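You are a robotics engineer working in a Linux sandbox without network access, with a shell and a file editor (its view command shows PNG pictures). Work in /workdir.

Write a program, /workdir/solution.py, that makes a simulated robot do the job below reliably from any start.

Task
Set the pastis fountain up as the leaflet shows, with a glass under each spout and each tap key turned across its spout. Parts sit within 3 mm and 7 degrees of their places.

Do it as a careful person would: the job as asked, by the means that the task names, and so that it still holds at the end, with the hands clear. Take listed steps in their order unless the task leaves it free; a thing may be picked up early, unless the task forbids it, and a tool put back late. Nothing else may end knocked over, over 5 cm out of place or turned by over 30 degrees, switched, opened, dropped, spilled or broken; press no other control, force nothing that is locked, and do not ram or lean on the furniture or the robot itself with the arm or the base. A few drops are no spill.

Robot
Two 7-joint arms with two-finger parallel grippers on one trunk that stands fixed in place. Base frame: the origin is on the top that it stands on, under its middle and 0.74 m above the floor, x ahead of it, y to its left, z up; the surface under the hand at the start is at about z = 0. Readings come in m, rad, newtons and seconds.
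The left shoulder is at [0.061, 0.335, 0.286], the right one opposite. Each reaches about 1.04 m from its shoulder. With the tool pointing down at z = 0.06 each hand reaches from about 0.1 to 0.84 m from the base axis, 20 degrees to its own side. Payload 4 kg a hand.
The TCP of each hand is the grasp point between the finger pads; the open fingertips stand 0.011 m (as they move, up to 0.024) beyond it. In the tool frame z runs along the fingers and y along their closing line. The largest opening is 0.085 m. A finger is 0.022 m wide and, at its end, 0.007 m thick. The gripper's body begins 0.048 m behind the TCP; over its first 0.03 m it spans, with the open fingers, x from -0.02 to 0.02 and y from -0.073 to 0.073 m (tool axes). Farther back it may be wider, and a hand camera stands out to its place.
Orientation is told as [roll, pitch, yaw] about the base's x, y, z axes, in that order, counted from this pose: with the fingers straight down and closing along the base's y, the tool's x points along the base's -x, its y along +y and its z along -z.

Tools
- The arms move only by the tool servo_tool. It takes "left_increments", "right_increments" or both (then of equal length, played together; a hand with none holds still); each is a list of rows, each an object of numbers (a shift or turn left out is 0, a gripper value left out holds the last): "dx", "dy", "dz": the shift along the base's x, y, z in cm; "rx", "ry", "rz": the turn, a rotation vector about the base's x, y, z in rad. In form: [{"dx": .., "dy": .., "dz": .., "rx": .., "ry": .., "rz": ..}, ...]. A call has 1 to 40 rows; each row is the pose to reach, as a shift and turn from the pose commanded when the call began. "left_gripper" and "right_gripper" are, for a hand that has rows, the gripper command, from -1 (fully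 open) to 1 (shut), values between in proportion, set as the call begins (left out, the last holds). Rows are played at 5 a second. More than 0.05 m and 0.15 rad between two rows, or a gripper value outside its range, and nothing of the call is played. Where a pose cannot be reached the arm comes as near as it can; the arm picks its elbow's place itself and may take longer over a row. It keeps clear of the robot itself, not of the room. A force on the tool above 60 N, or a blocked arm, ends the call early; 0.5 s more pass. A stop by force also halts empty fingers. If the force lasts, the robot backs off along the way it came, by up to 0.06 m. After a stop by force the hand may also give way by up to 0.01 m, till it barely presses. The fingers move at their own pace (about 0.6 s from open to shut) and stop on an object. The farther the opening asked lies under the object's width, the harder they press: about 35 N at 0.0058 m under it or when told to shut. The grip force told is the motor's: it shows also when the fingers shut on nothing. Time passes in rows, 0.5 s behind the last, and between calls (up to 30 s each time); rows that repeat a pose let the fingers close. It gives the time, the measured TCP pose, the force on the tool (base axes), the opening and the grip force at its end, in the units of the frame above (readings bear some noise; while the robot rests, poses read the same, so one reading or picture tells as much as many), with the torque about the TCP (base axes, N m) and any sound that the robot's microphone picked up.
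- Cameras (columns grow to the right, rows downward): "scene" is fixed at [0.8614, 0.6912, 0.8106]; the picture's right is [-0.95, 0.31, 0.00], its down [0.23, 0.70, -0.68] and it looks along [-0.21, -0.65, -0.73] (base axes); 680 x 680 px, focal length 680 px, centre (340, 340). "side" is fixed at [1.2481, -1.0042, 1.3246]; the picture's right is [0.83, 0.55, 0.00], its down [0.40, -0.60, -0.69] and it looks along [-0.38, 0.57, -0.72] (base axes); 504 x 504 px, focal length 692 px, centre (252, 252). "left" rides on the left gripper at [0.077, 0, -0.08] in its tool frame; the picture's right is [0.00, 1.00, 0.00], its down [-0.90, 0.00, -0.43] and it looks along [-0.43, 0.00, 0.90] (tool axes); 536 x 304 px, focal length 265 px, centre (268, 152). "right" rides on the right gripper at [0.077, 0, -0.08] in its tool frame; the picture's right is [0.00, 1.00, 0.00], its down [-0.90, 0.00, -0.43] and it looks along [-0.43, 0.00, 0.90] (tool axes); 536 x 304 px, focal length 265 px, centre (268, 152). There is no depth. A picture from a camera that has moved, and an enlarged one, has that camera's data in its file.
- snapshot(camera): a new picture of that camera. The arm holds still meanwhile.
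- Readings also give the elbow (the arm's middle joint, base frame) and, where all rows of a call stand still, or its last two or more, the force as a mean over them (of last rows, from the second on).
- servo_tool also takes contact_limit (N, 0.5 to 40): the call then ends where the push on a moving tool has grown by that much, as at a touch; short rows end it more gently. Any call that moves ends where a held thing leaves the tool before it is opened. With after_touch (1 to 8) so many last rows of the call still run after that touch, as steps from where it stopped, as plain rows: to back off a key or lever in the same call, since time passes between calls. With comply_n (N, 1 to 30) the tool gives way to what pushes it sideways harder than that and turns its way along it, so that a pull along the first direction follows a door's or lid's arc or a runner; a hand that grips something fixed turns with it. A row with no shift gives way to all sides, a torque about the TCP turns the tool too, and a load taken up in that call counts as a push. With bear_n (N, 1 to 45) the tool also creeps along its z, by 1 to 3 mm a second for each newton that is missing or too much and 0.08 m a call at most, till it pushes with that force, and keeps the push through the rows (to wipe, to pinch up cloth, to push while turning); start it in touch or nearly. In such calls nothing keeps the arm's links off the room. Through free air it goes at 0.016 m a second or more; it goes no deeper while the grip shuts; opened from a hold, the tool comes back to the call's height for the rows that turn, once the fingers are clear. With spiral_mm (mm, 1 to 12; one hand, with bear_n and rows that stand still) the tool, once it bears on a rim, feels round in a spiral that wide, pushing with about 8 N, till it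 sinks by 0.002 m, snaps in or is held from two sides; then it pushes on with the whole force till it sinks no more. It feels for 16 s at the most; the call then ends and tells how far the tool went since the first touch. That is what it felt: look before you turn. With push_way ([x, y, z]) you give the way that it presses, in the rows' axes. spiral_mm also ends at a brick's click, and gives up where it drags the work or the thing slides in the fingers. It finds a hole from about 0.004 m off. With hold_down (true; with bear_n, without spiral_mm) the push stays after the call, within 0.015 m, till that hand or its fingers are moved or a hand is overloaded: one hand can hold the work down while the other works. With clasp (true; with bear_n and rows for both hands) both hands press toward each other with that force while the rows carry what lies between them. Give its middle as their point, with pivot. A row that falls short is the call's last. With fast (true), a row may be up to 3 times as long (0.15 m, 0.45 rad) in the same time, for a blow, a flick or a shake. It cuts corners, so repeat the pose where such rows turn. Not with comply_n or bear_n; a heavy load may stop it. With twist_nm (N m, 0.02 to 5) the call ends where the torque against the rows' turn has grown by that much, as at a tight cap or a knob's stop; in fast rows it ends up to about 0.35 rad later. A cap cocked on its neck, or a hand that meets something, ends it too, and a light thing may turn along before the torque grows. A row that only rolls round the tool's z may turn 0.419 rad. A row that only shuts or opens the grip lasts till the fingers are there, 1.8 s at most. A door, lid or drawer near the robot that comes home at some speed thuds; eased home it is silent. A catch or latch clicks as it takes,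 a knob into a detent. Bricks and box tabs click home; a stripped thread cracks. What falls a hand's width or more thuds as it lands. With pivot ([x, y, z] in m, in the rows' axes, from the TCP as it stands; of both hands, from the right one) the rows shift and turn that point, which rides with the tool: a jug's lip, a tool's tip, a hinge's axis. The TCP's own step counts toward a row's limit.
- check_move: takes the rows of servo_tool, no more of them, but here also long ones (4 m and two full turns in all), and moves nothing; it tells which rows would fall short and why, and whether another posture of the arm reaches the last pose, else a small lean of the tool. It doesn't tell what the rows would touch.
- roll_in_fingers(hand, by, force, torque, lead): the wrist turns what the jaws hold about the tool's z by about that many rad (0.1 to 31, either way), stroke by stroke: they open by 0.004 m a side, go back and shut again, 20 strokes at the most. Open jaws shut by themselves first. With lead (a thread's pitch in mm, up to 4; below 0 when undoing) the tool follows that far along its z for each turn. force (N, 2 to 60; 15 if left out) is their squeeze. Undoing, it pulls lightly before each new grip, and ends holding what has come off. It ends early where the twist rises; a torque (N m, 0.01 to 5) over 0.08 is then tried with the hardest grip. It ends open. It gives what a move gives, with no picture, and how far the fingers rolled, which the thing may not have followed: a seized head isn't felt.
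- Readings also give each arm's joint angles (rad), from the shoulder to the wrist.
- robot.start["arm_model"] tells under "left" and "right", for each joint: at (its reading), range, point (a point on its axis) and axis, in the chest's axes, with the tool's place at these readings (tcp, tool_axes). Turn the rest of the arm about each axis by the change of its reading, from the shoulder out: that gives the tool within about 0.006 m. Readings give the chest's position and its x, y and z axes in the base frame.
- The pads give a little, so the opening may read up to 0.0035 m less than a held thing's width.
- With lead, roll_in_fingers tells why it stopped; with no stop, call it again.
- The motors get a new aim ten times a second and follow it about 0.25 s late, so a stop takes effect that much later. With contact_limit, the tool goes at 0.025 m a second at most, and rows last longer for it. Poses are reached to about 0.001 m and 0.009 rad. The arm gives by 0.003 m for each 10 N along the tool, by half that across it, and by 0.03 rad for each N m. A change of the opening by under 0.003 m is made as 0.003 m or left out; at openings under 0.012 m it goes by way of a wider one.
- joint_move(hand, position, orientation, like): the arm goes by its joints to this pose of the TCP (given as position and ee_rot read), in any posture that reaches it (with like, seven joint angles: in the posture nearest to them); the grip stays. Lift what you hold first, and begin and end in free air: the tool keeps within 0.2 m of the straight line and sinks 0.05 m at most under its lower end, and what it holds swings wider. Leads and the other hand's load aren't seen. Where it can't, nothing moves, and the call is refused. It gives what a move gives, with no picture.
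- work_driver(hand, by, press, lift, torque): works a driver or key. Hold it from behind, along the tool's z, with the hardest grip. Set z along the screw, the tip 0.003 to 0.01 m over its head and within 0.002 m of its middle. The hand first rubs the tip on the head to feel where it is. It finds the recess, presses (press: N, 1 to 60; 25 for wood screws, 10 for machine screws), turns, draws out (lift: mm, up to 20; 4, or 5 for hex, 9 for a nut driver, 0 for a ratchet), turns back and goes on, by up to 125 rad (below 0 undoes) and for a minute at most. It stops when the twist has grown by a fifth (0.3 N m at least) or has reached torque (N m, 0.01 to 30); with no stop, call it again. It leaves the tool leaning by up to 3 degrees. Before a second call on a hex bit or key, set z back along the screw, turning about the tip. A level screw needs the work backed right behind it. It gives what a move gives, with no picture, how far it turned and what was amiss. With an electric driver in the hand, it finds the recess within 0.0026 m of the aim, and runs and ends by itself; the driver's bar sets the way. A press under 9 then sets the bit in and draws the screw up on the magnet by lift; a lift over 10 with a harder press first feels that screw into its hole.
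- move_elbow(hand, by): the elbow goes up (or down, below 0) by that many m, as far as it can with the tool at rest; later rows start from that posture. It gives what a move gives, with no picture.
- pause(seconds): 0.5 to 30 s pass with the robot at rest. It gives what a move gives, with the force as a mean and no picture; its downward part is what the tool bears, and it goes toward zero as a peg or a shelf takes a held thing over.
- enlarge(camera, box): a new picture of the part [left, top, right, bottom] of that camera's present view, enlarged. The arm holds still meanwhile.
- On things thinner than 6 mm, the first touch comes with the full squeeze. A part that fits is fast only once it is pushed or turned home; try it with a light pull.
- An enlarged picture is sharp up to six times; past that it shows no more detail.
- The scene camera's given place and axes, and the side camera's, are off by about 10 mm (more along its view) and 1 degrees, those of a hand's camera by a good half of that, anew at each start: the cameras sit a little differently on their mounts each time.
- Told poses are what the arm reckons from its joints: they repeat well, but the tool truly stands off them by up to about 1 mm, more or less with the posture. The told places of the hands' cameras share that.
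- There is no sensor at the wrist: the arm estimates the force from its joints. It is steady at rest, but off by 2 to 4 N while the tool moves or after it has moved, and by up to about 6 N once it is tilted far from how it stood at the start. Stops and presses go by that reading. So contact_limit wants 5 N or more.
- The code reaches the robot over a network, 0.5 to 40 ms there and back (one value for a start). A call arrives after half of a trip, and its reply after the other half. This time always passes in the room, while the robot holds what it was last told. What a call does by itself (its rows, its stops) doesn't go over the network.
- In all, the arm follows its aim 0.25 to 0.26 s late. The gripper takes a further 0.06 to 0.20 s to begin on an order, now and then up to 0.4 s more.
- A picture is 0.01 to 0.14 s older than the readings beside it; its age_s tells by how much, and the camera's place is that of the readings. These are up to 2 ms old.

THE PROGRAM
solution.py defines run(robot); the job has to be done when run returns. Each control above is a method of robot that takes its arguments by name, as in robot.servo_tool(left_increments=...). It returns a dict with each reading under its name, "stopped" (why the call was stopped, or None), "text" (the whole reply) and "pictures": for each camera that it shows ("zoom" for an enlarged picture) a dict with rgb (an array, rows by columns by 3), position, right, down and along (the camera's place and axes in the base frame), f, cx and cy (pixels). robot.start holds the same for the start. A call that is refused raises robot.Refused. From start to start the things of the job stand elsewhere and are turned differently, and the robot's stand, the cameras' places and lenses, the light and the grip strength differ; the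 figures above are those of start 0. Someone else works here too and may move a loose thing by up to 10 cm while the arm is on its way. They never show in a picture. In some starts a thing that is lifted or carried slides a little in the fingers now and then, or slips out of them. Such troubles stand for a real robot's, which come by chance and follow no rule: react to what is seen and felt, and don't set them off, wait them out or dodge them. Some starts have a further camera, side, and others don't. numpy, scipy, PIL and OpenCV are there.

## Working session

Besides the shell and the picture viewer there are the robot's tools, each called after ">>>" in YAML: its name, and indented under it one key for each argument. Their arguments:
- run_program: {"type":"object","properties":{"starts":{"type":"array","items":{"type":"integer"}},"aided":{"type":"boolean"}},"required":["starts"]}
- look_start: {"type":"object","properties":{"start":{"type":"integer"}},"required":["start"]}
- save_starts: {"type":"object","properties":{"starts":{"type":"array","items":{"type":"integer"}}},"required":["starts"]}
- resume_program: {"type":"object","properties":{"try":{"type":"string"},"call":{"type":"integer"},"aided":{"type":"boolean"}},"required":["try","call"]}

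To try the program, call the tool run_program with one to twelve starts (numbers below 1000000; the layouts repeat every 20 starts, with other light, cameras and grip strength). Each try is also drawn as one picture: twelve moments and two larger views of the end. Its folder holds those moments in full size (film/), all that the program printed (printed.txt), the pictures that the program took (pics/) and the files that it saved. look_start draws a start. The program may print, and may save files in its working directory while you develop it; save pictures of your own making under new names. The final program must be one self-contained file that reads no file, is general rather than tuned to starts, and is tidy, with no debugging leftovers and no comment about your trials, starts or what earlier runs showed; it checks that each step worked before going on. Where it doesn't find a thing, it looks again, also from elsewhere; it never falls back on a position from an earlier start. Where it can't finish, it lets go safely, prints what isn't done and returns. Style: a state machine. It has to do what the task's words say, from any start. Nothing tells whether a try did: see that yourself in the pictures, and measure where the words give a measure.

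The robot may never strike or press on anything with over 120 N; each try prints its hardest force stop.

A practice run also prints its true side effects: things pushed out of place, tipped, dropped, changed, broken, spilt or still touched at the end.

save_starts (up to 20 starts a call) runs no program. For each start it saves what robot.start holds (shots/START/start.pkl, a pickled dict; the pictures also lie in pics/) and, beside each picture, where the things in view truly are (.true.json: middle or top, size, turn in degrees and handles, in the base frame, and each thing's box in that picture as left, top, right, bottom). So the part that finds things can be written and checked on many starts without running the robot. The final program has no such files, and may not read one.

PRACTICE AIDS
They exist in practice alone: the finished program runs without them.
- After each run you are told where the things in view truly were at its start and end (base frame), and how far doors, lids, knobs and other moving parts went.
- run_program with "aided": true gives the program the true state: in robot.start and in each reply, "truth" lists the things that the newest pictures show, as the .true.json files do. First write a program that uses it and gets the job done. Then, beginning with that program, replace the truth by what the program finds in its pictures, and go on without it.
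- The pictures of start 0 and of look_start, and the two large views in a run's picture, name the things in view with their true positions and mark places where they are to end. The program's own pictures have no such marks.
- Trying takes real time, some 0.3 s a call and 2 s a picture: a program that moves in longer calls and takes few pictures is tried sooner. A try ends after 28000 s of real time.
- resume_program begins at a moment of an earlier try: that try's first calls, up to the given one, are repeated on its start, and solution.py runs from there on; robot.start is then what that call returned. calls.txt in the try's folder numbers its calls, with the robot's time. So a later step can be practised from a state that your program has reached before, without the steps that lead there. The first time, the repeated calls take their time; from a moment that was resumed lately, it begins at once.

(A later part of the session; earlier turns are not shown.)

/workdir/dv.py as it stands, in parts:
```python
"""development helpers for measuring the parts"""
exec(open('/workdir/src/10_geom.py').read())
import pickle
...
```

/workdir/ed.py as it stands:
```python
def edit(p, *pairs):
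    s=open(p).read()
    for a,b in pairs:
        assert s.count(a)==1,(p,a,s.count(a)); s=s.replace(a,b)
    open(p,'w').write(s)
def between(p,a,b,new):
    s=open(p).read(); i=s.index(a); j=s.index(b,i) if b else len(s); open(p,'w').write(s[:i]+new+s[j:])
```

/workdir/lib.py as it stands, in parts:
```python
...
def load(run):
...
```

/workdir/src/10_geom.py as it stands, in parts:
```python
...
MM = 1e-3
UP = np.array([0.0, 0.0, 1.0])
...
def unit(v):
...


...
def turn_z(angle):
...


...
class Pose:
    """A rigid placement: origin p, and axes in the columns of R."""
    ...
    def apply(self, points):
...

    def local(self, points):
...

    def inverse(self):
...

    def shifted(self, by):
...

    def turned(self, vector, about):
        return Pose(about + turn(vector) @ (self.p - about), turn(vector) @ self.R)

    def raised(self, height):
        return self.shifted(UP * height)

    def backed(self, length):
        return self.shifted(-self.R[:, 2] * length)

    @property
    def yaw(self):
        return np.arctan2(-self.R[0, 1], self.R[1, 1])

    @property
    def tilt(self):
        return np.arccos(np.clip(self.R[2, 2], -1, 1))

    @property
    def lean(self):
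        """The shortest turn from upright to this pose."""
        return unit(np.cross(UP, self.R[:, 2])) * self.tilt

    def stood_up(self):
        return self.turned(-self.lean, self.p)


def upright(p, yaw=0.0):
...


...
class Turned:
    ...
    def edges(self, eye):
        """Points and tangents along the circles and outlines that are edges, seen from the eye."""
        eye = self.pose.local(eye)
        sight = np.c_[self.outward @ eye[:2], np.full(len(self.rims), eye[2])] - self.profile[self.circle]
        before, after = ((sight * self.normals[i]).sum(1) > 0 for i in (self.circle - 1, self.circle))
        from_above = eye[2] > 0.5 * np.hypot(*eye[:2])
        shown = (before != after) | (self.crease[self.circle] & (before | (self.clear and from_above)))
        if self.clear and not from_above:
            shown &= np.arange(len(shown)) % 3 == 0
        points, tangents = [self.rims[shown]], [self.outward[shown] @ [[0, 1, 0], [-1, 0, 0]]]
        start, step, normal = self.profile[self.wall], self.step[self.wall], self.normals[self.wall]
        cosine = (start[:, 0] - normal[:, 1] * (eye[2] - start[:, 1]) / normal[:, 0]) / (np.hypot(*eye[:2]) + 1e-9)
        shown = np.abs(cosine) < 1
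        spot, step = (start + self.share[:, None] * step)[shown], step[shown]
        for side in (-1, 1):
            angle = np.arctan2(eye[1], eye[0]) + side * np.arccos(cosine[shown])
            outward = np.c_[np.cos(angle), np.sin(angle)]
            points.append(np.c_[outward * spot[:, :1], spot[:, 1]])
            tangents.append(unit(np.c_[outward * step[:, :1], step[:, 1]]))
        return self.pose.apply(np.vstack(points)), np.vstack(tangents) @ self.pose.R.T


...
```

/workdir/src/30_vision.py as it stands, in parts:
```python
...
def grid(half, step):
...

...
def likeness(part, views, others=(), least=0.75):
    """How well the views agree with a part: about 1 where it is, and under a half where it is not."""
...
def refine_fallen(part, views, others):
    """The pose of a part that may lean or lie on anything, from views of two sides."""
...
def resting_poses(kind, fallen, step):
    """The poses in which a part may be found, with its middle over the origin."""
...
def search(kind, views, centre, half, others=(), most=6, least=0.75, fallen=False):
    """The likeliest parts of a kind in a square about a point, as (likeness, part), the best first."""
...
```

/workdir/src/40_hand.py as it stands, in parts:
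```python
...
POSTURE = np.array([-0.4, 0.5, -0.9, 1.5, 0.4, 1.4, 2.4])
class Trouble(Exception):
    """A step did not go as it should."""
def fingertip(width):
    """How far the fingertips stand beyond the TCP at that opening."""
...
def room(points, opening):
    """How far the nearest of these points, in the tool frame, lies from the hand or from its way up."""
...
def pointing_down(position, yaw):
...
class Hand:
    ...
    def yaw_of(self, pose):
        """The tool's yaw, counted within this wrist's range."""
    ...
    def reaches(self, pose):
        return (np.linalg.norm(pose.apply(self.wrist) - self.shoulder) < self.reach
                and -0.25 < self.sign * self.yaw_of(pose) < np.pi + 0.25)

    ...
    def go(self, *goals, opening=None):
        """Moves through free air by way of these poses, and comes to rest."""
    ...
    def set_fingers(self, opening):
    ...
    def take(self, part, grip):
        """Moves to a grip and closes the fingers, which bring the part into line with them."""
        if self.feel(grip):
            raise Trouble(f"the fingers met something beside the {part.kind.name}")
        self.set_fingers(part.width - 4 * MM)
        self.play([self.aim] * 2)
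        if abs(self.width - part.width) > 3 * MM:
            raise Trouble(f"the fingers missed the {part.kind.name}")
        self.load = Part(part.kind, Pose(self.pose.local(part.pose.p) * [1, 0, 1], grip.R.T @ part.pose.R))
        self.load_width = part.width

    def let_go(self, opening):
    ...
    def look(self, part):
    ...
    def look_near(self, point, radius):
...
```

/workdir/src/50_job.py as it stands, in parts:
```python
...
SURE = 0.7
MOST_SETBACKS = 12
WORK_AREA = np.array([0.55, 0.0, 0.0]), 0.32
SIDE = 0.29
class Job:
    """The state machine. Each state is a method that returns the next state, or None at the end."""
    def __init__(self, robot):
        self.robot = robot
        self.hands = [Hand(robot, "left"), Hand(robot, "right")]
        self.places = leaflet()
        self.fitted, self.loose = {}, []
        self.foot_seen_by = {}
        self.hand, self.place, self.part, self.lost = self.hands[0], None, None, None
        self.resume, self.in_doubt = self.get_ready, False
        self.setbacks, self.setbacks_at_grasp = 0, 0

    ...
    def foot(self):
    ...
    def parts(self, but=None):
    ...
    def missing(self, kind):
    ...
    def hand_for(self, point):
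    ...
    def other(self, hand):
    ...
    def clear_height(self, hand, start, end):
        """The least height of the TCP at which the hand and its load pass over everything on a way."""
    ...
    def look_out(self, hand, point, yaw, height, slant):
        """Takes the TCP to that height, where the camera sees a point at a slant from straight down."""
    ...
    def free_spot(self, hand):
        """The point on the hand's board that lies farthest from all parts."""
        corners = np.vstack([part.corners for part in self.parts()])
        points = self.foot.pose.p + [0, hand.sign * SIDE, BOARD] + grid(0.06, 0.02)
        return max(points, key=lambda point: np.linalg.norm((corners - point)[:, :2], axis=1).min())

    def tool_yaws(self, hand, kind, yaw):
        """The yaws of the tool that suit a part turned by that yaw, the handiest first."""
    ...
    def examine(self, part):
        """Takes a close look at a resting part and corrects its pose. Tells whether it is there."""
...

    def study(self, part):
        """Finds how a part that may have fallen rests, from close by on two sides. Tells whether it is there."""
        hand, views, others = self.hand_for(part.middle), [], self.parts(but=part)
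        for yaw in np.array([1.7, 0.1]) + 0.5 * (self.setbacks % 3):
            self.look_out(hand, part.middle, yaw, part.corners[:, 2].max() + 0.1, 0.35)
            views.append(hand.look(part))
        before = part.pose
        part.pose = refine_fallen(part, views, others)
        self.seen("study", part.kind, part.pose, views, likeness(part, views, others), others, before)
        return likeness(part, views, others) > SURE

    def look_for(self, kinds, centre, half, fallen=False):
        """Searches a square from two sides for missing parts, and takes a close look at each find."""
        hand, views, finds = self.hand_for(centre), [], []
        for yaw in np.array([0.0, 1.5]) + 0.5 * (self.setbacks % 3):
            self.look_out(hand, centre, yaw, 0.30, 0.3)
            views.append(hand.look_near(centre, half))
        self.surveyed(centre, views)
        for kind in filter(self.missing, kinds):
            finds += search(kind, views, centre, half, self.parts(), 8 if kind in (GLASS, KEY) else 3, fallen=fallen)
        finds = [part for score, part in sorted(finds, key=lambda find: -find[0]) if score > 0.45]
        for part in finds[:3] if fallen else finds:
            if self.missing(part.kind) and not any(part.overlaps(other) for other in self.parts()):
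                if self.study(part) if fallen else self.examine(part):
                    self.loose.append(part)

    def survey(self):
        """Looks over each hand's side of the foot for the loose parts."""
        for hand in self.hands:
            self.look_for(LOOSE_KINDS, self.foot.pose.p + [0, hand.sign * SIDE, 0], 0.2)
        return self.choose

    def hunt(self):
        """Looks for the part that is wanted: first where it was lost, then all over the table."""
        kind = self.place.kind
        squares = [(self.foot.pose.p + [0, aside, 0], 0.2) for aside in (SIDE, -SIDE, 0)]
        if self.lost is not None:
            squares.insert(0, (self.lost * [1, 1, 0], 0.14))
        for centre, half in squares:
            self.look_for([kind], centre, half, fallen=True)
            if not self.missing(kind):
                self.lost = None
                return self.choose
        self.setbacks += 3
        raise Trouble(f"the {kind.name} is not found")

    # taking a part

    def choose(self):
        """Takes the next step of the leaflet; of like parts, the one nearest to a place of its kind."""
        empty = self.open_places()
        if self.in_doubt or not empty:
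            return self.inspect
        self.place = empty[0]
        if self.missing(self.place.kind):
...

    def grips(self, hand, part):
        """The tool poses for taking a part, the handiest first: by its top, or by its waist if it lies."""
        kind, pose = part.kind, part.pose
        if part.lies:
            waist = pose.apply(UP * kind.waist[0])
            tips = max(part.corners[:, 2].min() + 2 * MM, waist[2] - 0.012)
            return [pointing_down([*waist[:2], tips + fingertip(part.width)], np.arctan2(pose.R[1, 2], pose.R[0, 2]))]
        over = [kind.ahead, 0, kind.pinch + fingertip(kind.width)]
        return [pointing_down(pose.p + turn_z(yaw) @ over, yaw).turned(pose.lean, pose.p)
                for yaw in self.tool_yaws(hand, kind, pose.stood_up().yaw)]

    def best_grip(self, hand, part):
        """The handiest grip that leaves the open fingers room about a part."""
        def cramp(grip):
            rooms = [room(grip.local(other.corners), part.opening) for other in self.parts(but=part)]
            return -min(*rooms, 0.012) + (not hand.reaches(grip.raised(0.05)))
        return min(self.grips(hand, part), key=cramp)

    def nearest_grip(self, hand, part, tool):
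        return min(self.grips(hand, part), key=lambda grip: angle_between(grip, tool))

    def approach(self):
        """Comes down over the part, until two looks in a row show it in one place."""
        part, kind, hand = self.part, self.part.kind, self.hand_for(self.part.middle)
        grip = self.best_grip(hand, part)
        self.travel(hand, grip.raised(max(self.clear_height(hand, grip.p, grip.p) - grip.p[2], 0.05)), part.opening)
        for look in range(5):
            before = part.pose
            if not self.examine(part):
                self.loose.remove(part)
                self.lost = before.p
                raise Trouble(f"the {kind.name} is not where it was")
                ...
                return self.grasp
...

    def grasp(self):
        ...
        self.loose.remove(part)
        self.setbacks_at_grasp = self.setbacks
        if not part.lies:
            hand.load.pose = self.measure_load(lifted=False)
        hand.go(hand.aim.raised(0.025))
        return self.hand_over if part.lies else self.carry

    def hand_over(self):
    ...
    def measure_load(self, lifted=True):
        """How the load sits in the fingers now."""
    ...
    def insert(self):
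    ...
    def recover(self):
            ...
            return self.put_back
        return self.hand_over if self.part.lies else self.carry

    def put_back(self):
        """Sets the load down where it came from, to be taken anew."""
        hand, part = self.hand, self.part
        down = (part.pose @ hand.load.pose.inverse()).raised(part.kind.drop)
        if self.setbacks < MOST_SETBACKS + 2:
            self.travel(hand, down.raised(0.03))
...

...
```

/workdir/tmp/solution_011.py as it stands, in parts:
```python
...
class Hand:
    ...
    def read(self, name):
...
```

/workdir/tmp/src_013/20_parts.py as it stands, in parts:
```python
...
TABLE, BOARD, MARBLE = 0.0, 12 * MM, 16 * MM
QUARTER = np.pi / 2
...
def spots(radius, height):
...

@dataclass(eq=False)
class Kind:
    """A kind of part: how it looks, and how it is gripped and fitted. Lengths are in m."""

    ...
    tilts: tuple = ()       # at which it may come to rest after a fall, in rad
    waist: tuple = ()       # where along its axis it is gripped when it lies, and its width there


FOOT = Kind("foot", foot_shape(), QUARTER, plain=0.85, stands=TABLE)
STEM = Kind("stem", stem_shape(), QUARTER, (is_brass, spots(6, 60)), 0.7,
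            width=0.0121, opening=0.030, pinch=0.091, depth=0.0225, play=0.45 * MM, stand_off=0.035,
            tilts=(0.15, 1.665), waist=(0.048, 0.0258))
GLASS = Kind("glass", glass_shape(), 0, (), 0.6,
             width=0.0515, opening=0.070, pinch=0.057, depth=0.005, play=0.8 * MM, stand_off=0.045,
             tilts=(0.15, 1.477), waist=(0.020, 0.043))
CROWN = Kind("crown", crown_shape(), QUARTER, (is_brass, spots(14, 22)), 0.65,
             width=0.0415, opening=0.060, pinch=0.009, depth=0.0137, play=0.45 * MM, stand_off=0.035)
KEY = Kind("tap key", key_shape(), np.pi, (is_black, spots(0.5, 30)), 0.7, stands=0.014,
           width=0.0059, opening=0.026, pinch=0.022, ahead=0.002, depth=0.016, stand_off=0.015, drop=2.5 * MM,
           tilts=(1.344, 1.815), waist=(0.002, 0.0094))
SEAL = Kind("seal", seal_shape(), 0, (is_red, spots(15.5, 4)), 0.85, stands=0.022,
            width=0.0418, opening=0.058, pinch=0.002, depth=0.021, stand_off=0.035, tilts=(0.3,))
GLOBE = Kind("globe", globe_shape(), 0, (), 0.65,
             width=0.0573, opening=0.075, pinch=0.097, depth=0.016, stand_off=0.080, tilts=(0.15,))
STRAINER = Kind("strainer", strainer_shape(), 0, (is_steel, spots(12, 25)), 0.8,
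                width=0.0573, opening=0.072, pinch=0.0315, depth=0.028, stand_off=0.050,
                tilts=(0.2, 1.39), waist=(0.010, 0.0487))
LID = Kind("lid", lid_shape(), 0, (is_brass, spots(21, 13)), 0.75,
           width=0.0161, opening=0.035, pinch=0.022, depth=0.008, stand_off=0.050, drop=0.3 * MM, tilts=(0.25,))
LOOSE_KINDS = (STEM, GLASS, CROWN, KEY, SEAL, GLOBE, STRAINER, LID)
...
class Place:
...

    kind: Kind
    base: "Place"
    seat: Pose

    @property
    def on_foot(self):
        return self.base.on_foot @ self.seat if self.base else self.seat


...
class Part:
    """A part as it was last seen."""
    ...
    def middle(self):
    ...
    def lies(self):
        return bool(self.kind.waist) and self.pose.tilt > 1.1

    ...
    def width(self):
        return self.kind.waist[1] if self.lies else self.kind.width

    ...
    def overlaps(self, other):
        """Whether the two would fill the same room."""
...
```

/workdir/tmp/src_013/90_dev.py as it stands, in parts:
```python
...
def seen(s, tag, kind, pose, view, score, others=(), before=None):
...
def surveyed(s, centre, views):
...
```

```bash
cd /workdir && python3 - <<'E'
from ed import *
edit('src/10_geom.py',
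('''        from_above = eye[2] > 0.5 * np.hypot(*eye[:2])
        shown = (before != after) | (self.crease[self.circle] & (before | (self.clear and from_above)))
        if self.clear and not from_above:
            shown &= np.arange(len(shown)) % 3 == 0
''','''        from_above = eye[2] > 0.5 * np.hypot(*eye[:2])
        shown = (before != after) | (self.crease[self.circle] & (before | (self.clear and from_above)))
        if self.clear and not from_above:  # seen edge-on, the circles of a glass would outweigh its outline
            shown &= np.arange(len(shown)) % 3 == 0
'''))
P='src/20_parts.py'
edit(P,
('''@dataclass(eq=False)
class Kind:''','''def waists(*sizes):
    """Grips on a lying part, from their place on its axis and their width in mm, and their turn in quarters.
    Each comes both ways round. Only the first leaves the part's top free for the other hand."""
    return [(z * MM, width * MM, (quarters + flip) * QUARTER) for z, width, quarters in sizes for flip in (0, 2)]


@dataclass(eq=False)
class Kind:'''),
('''    waist: tuple = ()       # where along its axis it is gripped when it lies, and its width there
''','''    waists: tuple = ()      # where it can be gripped when it lies
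'''),
('waist=(0.048, 0.0258)','waists=waists((48, 25.8, 0), (87, 28, 0), (8, 44, 0))'),
('waist=(0.020, 0.043)','waists=waists((20, 43, 0), (60, 51, 0))'),
('waist=(0.002, 0.0094)','waists=waists((2, 9.4, 0), (28, 26, 0), (18.5, 36.8, 1))'),
('waist=(0.010, 0.0487)','waists=waists((10, 48.7, 0), (20, 43, 1))'),
('return [(z * MM, width * MM, (quarters + flip) * QUARTER) for z, width, quarters in sizes for flip in (0, 2)]','return tuple((z * MM, width * MM, (quarters + flip) * QUARTER) for z, width, quarters in sizes for flip in (0, 2))'),
('''    kind: Kind
    pose: Pose

    @property
    def corners''','''    kind: Kind
    pose: Pose
    waist: tuple = ()       # where it is to be gripped if it lies
    misses: int = 0         # how often the fingers have failed to take it

    @property
    def corners'''),
('bool(self.kind.waist) and','bool(self.kind.waists) and'),
('return self.kind.waist[1] if self.lies','return self.waist[1] if self.lies'),
('''    @property
    def lies(self):''','''    @property
    def bottom(self):
        return np.array([*self.middle[:2], self.corners[:, 2].min()])

    @property
    def heading(self):
        """The way that its top points, seen from above."""
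        return np.arctan2(self.pose.R[1, 2], self.pose.R[0, 2])

    @property
    def lies(self):'''))
H='src/40_hand.py'
edit(H,('''                and -0.25 < self.sign * self.yaw_of(pose) < np.pi + 0.25)''','''                and abs(self.sign * self.yaw_of(pose) - POSTURE[6]) < 2.7)'''))
J='src/50_job.py'
between(J,'    def study(self, part):','    # taking a part','''    def study(self, part):
        """Finds how a part that may have fallen rests, from close by on two sides. Gives its likeness."""
        hand, views, others = self.hand_for(part.middle), [], self.parts()
        for yaw in np.array([1.7, 0.1]) + 0.5 * (self.setbacks % 3):
            self.look_out(hand, part.middle, yaw, part.corners[:, 2].max() + 0.1, 0.35)
            views.append(hand.look(part))
        before = part.pose
        part.pose = refine_fallen(part, views, others)
        self.seen("study", part.kind, part.pose, views, likeness(part, views, others), others, before)
        return likeness(part, views, others)

    def scout(self, kinds, centre, half, fallen=False):
        """Searches a square from two sides for missing parts. Gives the likely finds, the best first."""
        hand, views, finds = self.hand_for(centre), [], []
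        for yaw in np.array([0.0, 1.5]) + 0.5 * (self.setbacks % 3):
            self.look_out(hand, centre, yaw, 0.30, 0.3)
            views.append(hand.look_near(centre, half))
        self.surveyed(centre, views)
        for kind in filter(self.missing, kinds):
            finds += search(kind, views, centre, half, self.parts(), 8 if kind in (GLASS, KEY) else 4, fallen=fallen)
        return [part for score, part in sorted(finds, key=lambda find: -find[0]) if score > 0.45]

    def is_new(self, part):
        return self.missing(part.kind) and not any(part.overlaps(other) for other in self.parts())

    def survey(self):
        """Looks over each hand's side of the foot for the loose parts."""
        for hand in self.hands:
            for part in self.scout(LOOSE_KINDS, self.foot.pose.p + [0, hand.sign * SIDE, 0], 0.2):
                if self.is_new(part) and self.examine(part):
                    self.loose.append(part)
        self.holders = [part.pose.p * [1, 1, 0] + spots(12, 30) for part in self.loose if part.kind in (KEY, SEAL)]
        return self.choose

    def hunt(self):
        """Looks for the part that is wanted: first where it was lost, then all over the table."""
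        kind = self.place.kind
        squares = [(self.foot.pose.p + [0, aside, 0], 0.2) for aside in (SIDE, -SIDE, 0)]
        if self.lost is not None:
            squares.insert(0, (self.lost * [1, 1, 0], 0.14))
        for centre, half in squares:
            best, found = SURE, None
            for part in self.scout([kind], centre, half, fallen=True)[:4]:
                score = self.study(part) if best < 0.9 else 0
                if score > best and self.is_new(part):
                    best, found = score, part
            if found:
                self.loose.append(found)
                self.lost = None
                return self.choose
        self.setbacks += 3
        raise Trouble(f"the {kind.name} is not found")

''')
between(J,'    def grips(self, hand, part):','    def nearest_grip','''    def grips(self, hand, part):
        """The tool poses for taking a part, the handiest first: by its top, or by its waist if it lies."""
        kind, pose = part.kind, part.pose
        if part.lies:
            waist = pose.apply(UP * part.waist[0])
            tips = max(part.bottom[2] + 2 * MM, waist[2] - 0.012)
            return [pointing_down([*waist[:2], tips + fingertip(part.width)], part.heading + part.waist[2])]
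        over = [kind.ahead, 0, kind.pinch + fingertip(kind.width)]
        return [pointing_down(pose.p + turn_z(yaw) @ over, yaw).turned(pose.lean, pose.p)
                for yaw in self.tool_yaws(hand, kind, pose.stood_up().yaw)]

    def cramp(self, hand, part, grip):
        """How badly the open fingers lack room at a grip; below 0 where they have some."""
        points = np.vstack([other.corners for other in self.parts(but=part)] + self.holders * part.lies)
        return (not hand.reaches(grip.raised(0.05))) - min(room(grip.local(points), part.opening), 0.012)

    def best_grip(self, hand, part):
        return min(self.grips(hand, part), key=lambda grip: self.cramp(hand, part, grip))

    def best_waist(self, hand, part):
        """The first waist of a lying part that leaves the fingers room; after each miss, the next best."""
        def cramp(waist):
            part.waist = waist
            return max(self.cramp(hand, part, self.best_grip(hand, part)), -2 * MM)
        return sorted(part.kind.waists, key=cramp)[part.misses % len(part.kind.waists)]

''')
edit(J,
('        self.fitted, self.loose = {}, []\n','        self.fitted, self.loose, self.holders = {}, [], []\n'),
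('''        corners = np.vstack([part.corners for part in self.parts()])
        points = self.foot.pose.p + [0, hand.sign * SIDE, BOARD] + grid(0.06, 0.02)
''','''        corners = np.vstack([part.corners for part in self.parts()] + self.holders)
        points = self.foot.pose.p + [0, hand.sign * SIDE, BOARD] + grid(0.08, 0.02)
'''),
('''        part, kind, hand = self.part, self.part.kind, self.hand_for(self.part.middle)
        grip = self.best_grip(hand, part)
''','''        part, kind, hand = self.part, self.part.kind, self.hand_for(self.part.middle)
        if part.lies:
            part.waist = self.best_waist(hand, part)
        part.misses += 1
        grip = self.best_grip(hand, part)
'''),
('''        self.setbacks_at_grasp = self.setbacks
        if not part.lies:
            hand.load.pose = self.measure_load(lifted=False)
        hand.go(hand.aim.raised(0.025))
        return self.hand_over if part.lies else self.carry
''','''        self.setbacks_at_grasp, part.misses = self.setbacks, 0
        if not part.lies:
            hand.load.pose = self.measure_load(lifted=False)
        hand.go(hand.aim.raised(0.025))
        return self.move_on

    def move_on(self):
        if not self.part.lies:
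            return self.carry
        return self.hand_over if self.part.waist is self.part.kind.waists[0] else self.put_back
'''),
('''        return self.hand_over if self.part.lies else self.carry

    def put_back(self):
        """Sets the load down where it came from, to be taken anew."""
        hand, part = self.hand, self.part
''','''        return self.move_on

    def put_back(self):
        """Sets the load down to be taken anew: where it stood, or in the open if it was lying."""
        hand, part = self.hand, self.part
        self.setbacks += 1
        if part.lies:
            part.pose = part.pose.turned(UP * (hand.sign * QUARTER - part.heading), part.middle)
            part.pose = part.pose.shifted(self.free_spot(hand) - part.bottom)
'''),
('if self.setbacks < MOST_SETBACKS + 2:','if self.setbacks < MOST_SETBACKS + 4:'),
('MOST_SETBACKS = 12','MOST_SETBACKS = 16'),
)
edit(P,('    misses: int = 0         # how often the fingers have failed to take it','    tries: int = 0          # how often the fingers have come for it since they last held it'))
s=open(J).read().replace('part.misses','part.tries').replace('after each miss, the next best','at each further try, the next best'); open(J,'w').write(s)
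open('src/91_drop.py','w').write('''
# dev: lets chosen parts fall, as slips do, to practise the recovery
BUDGET = 1500; MOST_SETBACKS = 40
_carry = Job.carry
DROPS = {STEM: 1, GLASS: 2, CROWN: 1, KEY: 5, SEAL: 1, GLOBE: 1, STRAINER: 1, LID: 1}
def carry(s):
    hand, kind = s.hand, s.hand.load.kind
    rng = np.random.default_rng(int(abs(s.foot.pose.p[0]) * 1e6) + s.robot.n)
    if DROPS.get(kind) and not getattr(s.part, 'fell', 0) and s.part.tries == 0 and s.setbacks_at_grasp == s.setbacks and getattr(s, 'fresh', {}).get(s.part):
        DROPS[kind] -= 1
        seat = s.seat(s.place); length = rng.uniform(0.0, 0.07 if kind in (GLASS, GLOBE) else 0.12)
        rise = min(length, s.clear_height(hand, hand.aim.p, seat.p) - hand.aim.p[2])
        goal = hand.aim.raised(rise); goal2 = goal.shifted(unit((seat.p - goal.p) * [1, 1, 0]) * (length - rise))
        hand.go(goal, goal2)
        print('DROP', kind.name, s.robot.n, round(rise, 3), round(length - rise, 3))
        hand.set_fingers(kind.opening)
        raise SystemError('still held')
    return _carry(s)
carry.__name__ = 'carry'
Job.carry = carry
_survey = Job.survey
def survey(s):
    state = _survey(s); s.fresh = {p: True for p in s.loose}; return state
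survey.__name__ = 'survey'
Job.survey = survey
''')
E
./build.sh src/91_drop.py; sed -n '/def approach/,/def hand_over/p' src/50_job.py
```

```text
1532 solution.py
    def approach(self):
        """Comes down over the part, until two looks in a row show it in one place."""
        part, kind, hand = self.part, self.part.kind, self.hand_for(self.part.middle)
        if part.lies:
            part.waist = self.best_waist(hand, part)
        part.tries += 1
        grip = self.best_grip(hand, part)
        self.travel(hand, grip.raised(max(self.clear_height(hand, grip.p, grip.p) - grip.p[2], 0.05)), part.opening)
        for look in range(5):
            before = part.pose
            if not self.examine(part):
                self.loose.remove(part)
                self.lost = before.p
                raise Trouble(f"the {kind.name} is not where it was")
            if look and apart(before, part.pose) < 1.5 * MM:
                return self.grasp
            grip = self.best_grip(hand, part)
            hover = grip.backed(part.corners[:, 2].max() + 0.012 + fingertip(part.width) - grip.p[2])
            hand.go(hover.raised(hand.aim.p[2] - hover.p[2]), hover)
        raise Trouble(f"the {kind.name} does not stand still")

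    def grasp(self):
        hand, part = self.hand, self.part
        hand.take(part, self.nearest_grip(hand, part, hand.aim))
        self.loose.remove(part)
        self.setbacks_at_grasp, part.tries = self.setbacks, 0
        if not part.lies:
            hand.load.pose = self.measure_load(lifted=False)
        hand.go(hand.aim.raised(0.025))
        return self.move_on

    def move_on(self):
        if not self.part.lies:
            return self.carry
        return self.hand_over if self.part.waist is self.part.kind.waists[0] else self.put_back

    def hand_over(self):
```

```bash
cd /workdir && python3 - <<'E'
from ed import *
edit('src/40_hand.py',
('''        self.load = Part(part.kind, Pose(self.pose.local(part.pose.p) * [1, 0, 1], grip.R.T @ part.pose.R))
        self.load_width = part.width
''','''        self.load, self.load_width = Part(part.kind, grip.inverse() @ part.pose), part.width
        self.load.pose.p[::2] = self.pose.local(part.pose.p)[::2]
'''))
E
./build.sh src/91_drop.py
```

```text
1532 solution.py
```

>>> run_program:
  starts: [35,36,37]
  aided: true

```text
start 35: the program ran to its end; ended at 99 s after 44 calls; force stops 0; side effects: none; picture: runs/015_start35/film.png
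truly, at the start (base frame, m): fountain foot middle [0.579, 0.043, 0.021], turned 84.0 degrees; fountain stem middle [0.698, -0.144, 0.063], turned 90.0 degrees; pastis glass middle [0.47, 0.43, 0.049], turned 92.0 degrees; pastis glass middle [0.698, -0.322, 0.049], turned 90.0 degrees; pastis glass middle [0.698, -0.232, 0.049], turned 90.0 degrees; pastis glass middle [0.56, 0.433, 0.049], turned 92.0 degrees; tap crown middle [0.555, -0.182, 0.035], turned 90.0 degrees; tap key middle [0.679, 0.443, 0.033], turned 92.0 degrees; tap key middle [0.615, -0.317, 0.033], turned 90.0 degrees; tap key middle [0.555, -0.317, 0.033], turned 90.0 degrees; tap key middle [0.652, 0.382, 0.033], turned 92.0 degrees; red seal middle [0.485, -0.307, 0.025], turned 90.0 degrees; glass globe middle [0.5, 0.296, 0.067], turned 92.0 degrees; ice strainer middle [0.613, 0.265, 0.033], turned 92.0 degrees; fountain lid middle [0.689, 0.312, 0.03], turned 92.0 degrees; fountain leaflet middle [0.307, -0.164, 0.133], turned 92.0 degrees
truly, at the end (base frame, m): fountain foot middle [0.579, 0.043, 0.021], turned 84.0 degrees; fountain stem middle [0.698, -0.144, 0.063], turned 90.0 degrees; pastis glass middle [0.47, 0.43, 0.049], turned 92.0 degrees; pastis glass middle [0.698, -0.322, 0.049], turned 90.0 degrees; pastis glass middle [0.698, -0.232, 0.049], turned 90.0 degrees; pastis glass middle [0.56, 0.433, 0.049], turned 92.0 degrees; tap crown middle [0.555, -0.182, 0.035], turned 90.0 degrees; tap key middle [0.679, 0.443, 0.033], turned 92.0 degrees; tap key middle [0.615, -0.317, 0.033], turned 90.0 degrees; tap key middle [0.555, -0.317, 0.033], turned 90.0 degrees; tap key middle [0.652, 0.382, 0.033], turned 92.0 degrees; red seal middle [0.485, -0.307, 0.025],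 turned 90.0 degrees; glass globe middle [0.5, 0.296, 0.067], turned 92.0 degrees; ice strainer middle [0.613, 0.265, 0.033], turned 92.0 degrees; fountain lid middle [0.689, 0.312, 0.03], turned 92.0 degrees; pale fountain parts board middle [0.595, -0.232, 0.015], turned 90.0 degrees
ach
    grip = self.best_grip(hand, part)
  File "solution.py", line 1207, in best_grip
    return min(self.grips(hand, part), key=lambda grip: self.cramp(hand, part, grip))
  File "solution.py", line 1207, in <lambda>
    return min(self.grips(hand, part), key=lambda grip: self.cramp(hand, part, grip))
                                                        ~~~~~~~~~~^^^^^^^^^^^^^^^^^^
  File "solution.py", line 1203, in cramp
    points = np.vstack([other.corners for other in self.parts(but=part)] + self.holders * part.lies)
                                                                           ~~~~~~~~~~~~~^~~~~~~~~~~
TypeError: can't multiply sequence by non-int of type 'numpy.bool'

start 36: the program ran to its end; ended at 97 s after 44 calls; force stops 0; side effects: none; picture: runs/015_start36/film.png
truly, at the start (base frame, m): fountain foot middle [0.565, 0.04, 0.021], turned 87.0 degrees; fountain stem middle [0.697, -0.164, 0.063], turned 89.0 degrees; pastis glass middle [0.473, 0.424, 0.049], turned 94.0 degrees; pastis glass middle [0.693, -0.342, 0.049], turned 89.0 degrees; pastis glass middle [0.695, -0.252, 0.049], turned 89.0 degrees; pastis glass middle [0.563, 0.429, 0.049], turned 94.0 degrees; tap crown middle [0.553, -0.199, 0.035], turned 89.0 degrees; tap key middle [0.682, 0.442, 0.033], turned 94.0 degrees; tap key middle [0.61, -0.335, 0.033], turned 89.0 degrees; tap key middle [0.55, -0.334, 0.033], turned 89.0 degrees; tap key middle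 [0.656, 0.381, 0.033], turned 94.0 degrees; red seal middle [0.481, -0.322, 0.025], turned 89.0 degrees; glass globe middle [0.507, 0.29, 0.067], turned 94.0 degrees; ice strainer middle [0.621, 0.263, 0.033], turned 94.0 degrees; fountain lid middle [0.696, 0.312, 0.03], turned 94.0 degrees; fountain leaflet middle [0.316, -0.158, 0.133], turned 93.0 degrees
truly, at the end (base frame, m): fountain foot middle [0.565, 0.04, 0.021], turned 87.0 degrees; fountain stem middle [0.697, -0.164, 0.063], turned 89.0 degrees; pastis glass middle [0.473, 0.424, 0.049], turned 94.0 degrees; pastis glass middle [0.693, -0.342, 0.049], turned 89.0 degrees; pastis glass middle [0.695, -0.252, 0.049], turned 89.0 degrees; pastis glass middle [0.563, 0.429, 0.049], turned 94.0 degrees; tap crown middle [0.553, -0.199, 0.035], turned 89.0 degrees; tap key middle [0.682, 0.442, 0.033], turned 94.0 degrees; tap key middle [0.61, -0.335, 0.033], turned 89.0 degrees; tap key middle [0.55, -0.334, 0.033], turned 89.0 degrees; tap key middle [0.656, 0.381, 0.033], turned 94.0 degrees; red seal middle [0.481, -0.322, 0.025], turned 89.0 degrees; glass globe middle [0.507, 0.29, 0.067], turned 94.0 degrees; ice strainer middle [0.621, 0.263, 0.033], turned 94.0 degrees; fountain lid middle [0.696, 0.312, 0.03], turned 94.0 degrees; pale fountain parts board middle [0.592, -0.25, 0.015], turned 89.0 degrees
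ach
    grip = self.best_grip(hand, part)
  File "solution.py", line 1207, in best_grip
    return min(self.grips(hand, part), key=lambda grip: self.cramp(hand, part, grip))
  File "solution.py", line 1207, in <lambda>
    return min(self.grips(hand, part), key=lambda grip: self.cramp(hand, part, grip))
                                                        ~~~~~~~~~~^^^^^^^^^^^^^^^^^^
  File "solution.py", line 1203, in cramp
    points = np.vstack([other.corners for other in self.parts(but=part)] + self.holders * part.lies)
                                                                           ~~~~~~~~~~~~~^~~~~~~~~~~
TypeError: can't multiply sequence by non-int of type 'numpy.bool'

start 37: the program ran to its end; ended at 96 s after 44 calls; force stops 0; side effects: none; picture: runs/015_start37/film.png
truly, at the start (base frame, m): fountain foot middle [0.564, 0.033, 0.021], turned 89.0 degrees; fountain stem middle [0.697, -0.161, 0.063], turned 91.0 degrees; pastis glass middle [0.454, 0.44, 0.049], turned 90.0 degrees; pastis glass middle [0.7, -0.339, 0.049], turned 91.0 degrees; pastis glass middle [0.699, -0.249, 0.049], turned 91.0 degrees; pastis glass middle [0.544, 0.439, 0.049], turned 90.0 degrees; tap crown middle [0.555, -0.201, 0.035], turned 91.0 degrees; tap key middle [0.664, 0.443, 0.033], turned 90.0 degrees; tap key middle [0.617, -0.335, 0.033], turned 91.0 degrees; tap key middle [0.557, -0.336, 0.033], turned 91.0 degrees; tap key middle [0.633, 0.384, 0.033], turned 90.0 degrees; red seal middle [0.487, -0.327, 0.025], turned 91.0 degrees; glass globe middle [0.478, 0.305, 0.067], turned 90.0 degrees; ice strainer middle [0.59, 0.269, 0.033], turned 90.0 degrees; fountain lid middle [0.668, 0.312, 0.03], turned 90.0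 degrees; fountain leaflet middle [0.311, -0.096, 0.133], turned 88.0 degrees
truly, at the end (base frame, m): fountain foot middle [0.564, 0.033, 0.021], turned 89.0 degrees; fountain stem middle [0.697, -0.161, 0.063], turned 91.0 degrees; pastis glass middle [0.454, 0.44, 0.049], turned 90.0 degrees; pastis glass middle [0.7, -0.339, 0.049], turned 91.0 degrees; pastis glass middle [0.699, -0.249, 0.049], turned 91.0 degrees; pastis glass middle [0.544, 0.439, 0.049], turned 90.0 degrees; tap crown middle [0.555, -0.201, 0.035], turned 91.0 degrees; tap key middle [0.664, 0.443, 0.033], turned 90.0 degrees; tap key middle [0.617, -0.335, 0.033], turned 91.0 degrees; tap key middle [0.557, -0.336, 0.033], turned 91.0 degrees; tap key middle [0.633, 0.384, 0.033], turned 90.0 degrees; red seal middle [0.487, -0.327, 0.025], turned 91.0 degrees; glass globe middle [0.478, 0.305, 0.067], turned 90.0 degrees; ice strainer middle [0.59, 0.269, 0.033], turned 90.0 degrees; fountain lid middle [0.668, 0.312, 0.03], turned 90.0 degrees; pale fountain parts board middle [0.596, -0.251, 0.015], turned 91.0 degrees
ach
    grip = self.best_grip(hand, part)
  File "solution.py", line 1207, in best_grip
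    return min(self.grips(hand, part), key=lambda grip: self.cramp(hand, part, grip))
  File "solution.py", line 1207, in <lambda>
    return min(self.grips(hand, part), key=lambda grip: self.cramp(hand, part, grip))
                                                        ~~~~~~~~~~^^^^^^^^^^^^^^^^^^
  File "solution.py", line 1203, in cramp
    points = np.vstack([other.corners for other in self.parts(but=part)] + self.holders * part.lies)
                                                                           ~~~~~~~~~~~~~^~~~~~~~~~~
TypeError: can't multiply sequence by non-int of type 'numpy.bool'
```

```bash
cd /workdir && python3 - <<'E'
from ed import *
edit('src/50_job.py',
('''        points = np.vstack([other.corners for other in self.parts(but=part)] + self.holders * part.lies)
''','''        points = np.vstack([other.corners for other in self.parts(but=part)] + (self.holders if part.lies else []))
'''))
E
./build.sh src/91_drop.py; cat > tmp/dry.py <<'E'
import sys; sys.path.insert(0,'/workdir')
from lib import *
class R: start=pickle.load(open('/workdir/shots/0/start.pkl','rb'))
j=Job(R()); j.fitted[j.places[0]]=Part(FOOT,upright([0.58,0.04,0])); j.loose=[Part(GLOBE,upright([0.5,0.29,BOARD]))]
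j.holders=[np.array([0.65,0.38,0])+spots(12,30)]
for kind in (KEY,STEM,GLASS,STRAINER):
    for pose in resting_poses(kind,True,0.0025)[-40::13]:
        p=Part(kind,pose.shifted([0.66,0.36,0])); h=j.hand_for(p.middle)
        if p.lies:
            p.waist=j.best_waist(h,p); g=j.best_grip(h,p); print(kind.name,round(p.heading,1),np.round(p.waist,3),round(j.cramp(h,p,g),3),p.waist is kind.waists[0])
print(j.free_spot(h))
E
python3 tmp/dry.py
```

```text
1532 solution.py
tap key -3.0 [0.002 0.009 3.142] 0.0 False
tap key 1.6 [0.002 0.009 0.   ] -0.012 True
tap key -0.2 [0.028 0.026 0.   ] 0.0 False
tap key -1.9 [0.028 0.026 0.   ] -0.002 False
stem -0.1 [0.087 0.028 0.   ] -0.012 False
stem 1.5 [0.008 0.044 0.   ] -0.012 False
stem 3.1 [0.087 0.028 0.   ] -0.002 False
stem -1.6 [0.087 0.028 0.   ] -0.012 False
glass -1.7 [0.06  0.051 0.   ] -0.012 False
glass 0.3 [0.06  0.051 0.   ] -0.004 False
glass 2.5 [0.02  0.043 0.   ] -0.012 True
glass -1.6 [0.06  0.051 0.   ] -0.012 False
strainer -1.0 [0.01  0.049 3.142] -0.004 False
strainer 3.1 [0.01  0.049 0.   ] -0.004 True
strainer 0.6 [0.02  0.043 1.571] -0.003 False
strainer -1.7 [0.02  0.043 1.571] -0.003 False
[0.65  0.26  0.012]
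```

>>> run_program:
  starts: [35,36]
  aided: true

```text
start 35: the program ran to its end; ended at 1377 s after 702 calls; force stops 0; side effects: none; picture: runs/016_start35/film.png
truly, at the start (base frame, m): fountain foot middle [0.579, 0.043, 0.021], turned 84.0 degrees; fountain stem middle [0.698, -0.144, 0.063], turned 90.0 degrees; pastis glass middle [0.47, 0.43, 0.049], turned 92.0 degrees; pastis glass middle [0.698, -0.322, 0.049], turned 90.0 degrees; pastis glass middle [0.698, -0.232, 0.049], turned 90.0 degrees; pastis glass middle [0.56, 0.433, 0.049], turned 92.0 degrees; tap crown middle [0.555, -0.182, 0.035], turned 90.0 degrees; tap key middle [0.679, 0.443, 0.033], turned 92.0 degrees; tap key middle [0.615, -0.317, 0.033], turned 90.0 degrees; tap key middle [0.555, -0.317, 0.033], turned 90.0 degrees; tap key middle [0.652, 0.382, 0.033], turned 92.0 degrees; red seal middle [0.485, -0.307, 0.025], turned 90.0 degrees; glass globe middle [0.5, 0.296, 0.067], turned 92.0 degrees; ice strainer middle [0.613, 0.265, 0.033], turned 92.0 degrees; fountain lid middle [0.689, 0.312, 0.03], turned 92.0 degrees; fountain leaflet middle [0.307, -0.164, 0.133], turned 92.0 degrees
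truly, at the end (base frame, m): fountain foot middle [0.579, 0.043, 0.021], turned 84.0 degrees; fountain stem middle [0.579, 0.043, 0.071], turned 84.0 degrees; pastis glass middle [0.528, 0.105, 0.053], turned 107.0 degrees; pastis glass middle [0.517, -0.008, 0.053], turned 93.0 degrees; pastis glass middle [0.629, -0.019, 0.053], turned 95.0 degrees; pastis glass middle [0.641, 0.093, 0.053], turned 83.0 degrees; tap crown middle [0.578, 0.043, 0.131], turned 84.0 degrees; tap key middle [0.54, 0.09, 0.135], turned 39.0 degrees; tap key middle [0.616, -0.003, 0.135], turned 39.0 degrees; tap key middle [0.532, 0.005, 0.135], turned 129.0 degrees; tap key middle [0.625, 0.081, 0.135], turned 129.0 degrees; red seal middle [0.578, 0.043, 0.136], turned 87.0 degrees; glass globe middle [0.578, 0.043, 0.193], turned 93.0 degrees; ice strainer middle [0.579, 0.042, 0.241], turned 94.0 degrees; fountain lid middle [0.578, 0.043, 0.271], turned 95.0 degrees; dark fountain parts board middle [0.577, 0.346, 0.015], turned 93.0 degrees
DROP stem 54 0.025 0.094
carry: the stem has left the fingers
   at call 55
   |109| stopped in row 3 (right hand): the held thing left the tool; the commanded pose is now the measured one
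grasp: the glass has left the fingers
   at call 109
DROP glass 149 0.046 0.0
carry: the glass has left the fingers
   at call 150
DROP glass 170 0.059 0.0
carry: the glass has left the fingers
   at call 171
DROP crown 257 0.093 0.0
   |258| heard: thud
carry: the crown has left the fingers
   at call 258
DROP tap key 297 0.019 0.0
carry: the tap key has left the fingers
   at call 298
DROP tap key 338 0.061 0.0
   |339| heard: thud
carry: the tap key has left the fingers
   at call 339
DROP tap key 378 0.019 0.0
carry: the tap key has left the fingers
   at call 379
DROP tap key 419 0.016 0.0
carry: the tap key has left the fingers
   at call 420
   |440| stopped in row 5 (left hand): the held thing left the tool; the commanded pose is now the measured one
carry: the tap key has left the fingers
   at call 440
DROP seal 522 0.11 0.0
   |523| heard: thud
carry: the seal has left the fingers
   at call 523
DROP globe 577 0.044 0.0
carry: the globe has left the fingers
   at call 578
DROP strainer 616 0.069 0.0
   |617| heard: thud
carry: the strainer has left the fingers
   at call 617
DROP lid 655 0.071 0.0
   |656| heard: thud
carry: the lid has left the fingers
   at call 656
The fountain is set up.

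start 36: the program ran to its end; ended at 2960 s after 1006 calls; force stops 0; side effects: fountain key0 on the floor; picture: runs/016_start36/film.png
truly, at the start (base frame, m): fountain foot middle [0.565, 0.04, 0.021], turned 87.0 degrees; fountain stem middle [0.697, -0.164, 0.063], turned 89.0 degrees; pastis glass middle [0.473, 0.424, 0.049], turned 94.0 degrees; pastis glass middle [0.693, -0.342, 0.049], turned 89.0 degrees; pastis glass middle [0.695, -0.252, 0.049], turned 89.0 degrees; pastis glass middle [0.563, 0.429, 0.049], turned 94.0 degrees; tap crown middle [0.553, -0.199, 0.035], turned 89.0 degrees; tap key middle [0.682, 0.442, 0.033], turned 94.0 degrees; tap key middle [0.61, -0.335, 0.033], turned 89.0 degrees; tap key middle [0.55, -0.334, 0.033], turned 89.0 degrees; tap key middle [0.656, 0.381, 0.033], turned 94.0 degrees; red seal middle [0.481, -0.322, 0.025], turned 89.0 degrees; glass globe middle [0.507, 0.29, 0.067], turned 94.0 degrees; ice strainer middle [0.621, 0.263, 0.033], turned 94.0 degrees; fountain lid middle [0.696, 0.312, 0.03], turned 94.0 degrees; fountain leaflet middle [0.316, -0.158, 0.133], turned 93.0 degrees
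truly, at the end (base frame, m): fountain foot middle [0.565, 0.04, 0.021], turned 87.0 degrees; fountain stem middle [0.565, 0.04, 0.071], turned 87.0 degrees; pastis glass middle [0.512, 0.099, 0.053], turned 112.0 degrees; pastis glass middle [0.506, -0.013, 0.053], turned 89.0 degrees; pastis glass middle [0.618, -0.02, 0.053], turned 94.0 degrees; pastis glass middle [0.624, 0.094, 0.053], turned 93.0 degrees; tap crown middle [0.565, 0.04, 0.131], turned 87.0 degrees; tap key middle [0.685, 0.361, -0.733], turned 157.0 degrees; tap key middle [0.605, -0.005, 0.135], turned 43.0 degrees; tap key middle [0.521, -0.001, 0.135], turned 132.0 degrees; tap key middle [0.61, 0.081, 0.135], turned 134.0 degrees; red seal middle [0.48, -0.322, 0.025], turned 89.0 degrees; glass globe middle [0.508, 0.291, 0.067], turned 94.0 degrees; ice strainer middle [0.622, 0.263, 0.033], turned 94.0 degrees; fountain lid middle [0.697, 0.312, 0.03], turned 94.0 degrees; dark fountain parts board middle [0.585, 0.341, 0.015], turned 94.0 degrees
DROP stem 54 0.008 0.0
carry: the stem has left the fingers
   at call 55
DROP glass 93 0.045 0.0
carry: the glass has left the fingers
   at call 94
DROP glass 135 0.007 0.0
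carry: the glass has left the fingers
   at call 136
DROP crown 222 0.063 0.0
   |223| heard: thud
carry: the crown has left the fingers
   at call 223
approach: the crown is not where it was
   at call 234
DROP tap key 274 0.057 0.0
   |275| heard: thud
carry: the tap key has left the fingers
   at call 275
DROP tap key 315 0.039 0.0
carry: the tap key has left the fingers
   at call 316
DROP tap key 355 0.097 0.0
   |356| heard: thud
carry: the tap key has left the fingers
   at call 356
   |395| stopped in row 6 (left hand): the held thing left the tool; the commanded pose is now the measured one
carry: the tap key has left the fingers
   at call 395
   |396| heard: thud, thud, thud
hunt: the tap key is not found
   at call 454
hunt: the tap key is not found
   at call 534
hunt: the tap key is not found
   at call 626
hunt: the tap key is not found
   at call 690
hunt: the tap key is not found
   at call 766
hunt: the tap key is not found
   at call 854
hunt: the tap key is not found
   at call 918
hunt: the tap key is not found
   at call 1003
Not done: tap key, seal, globe, strainer, lid
```

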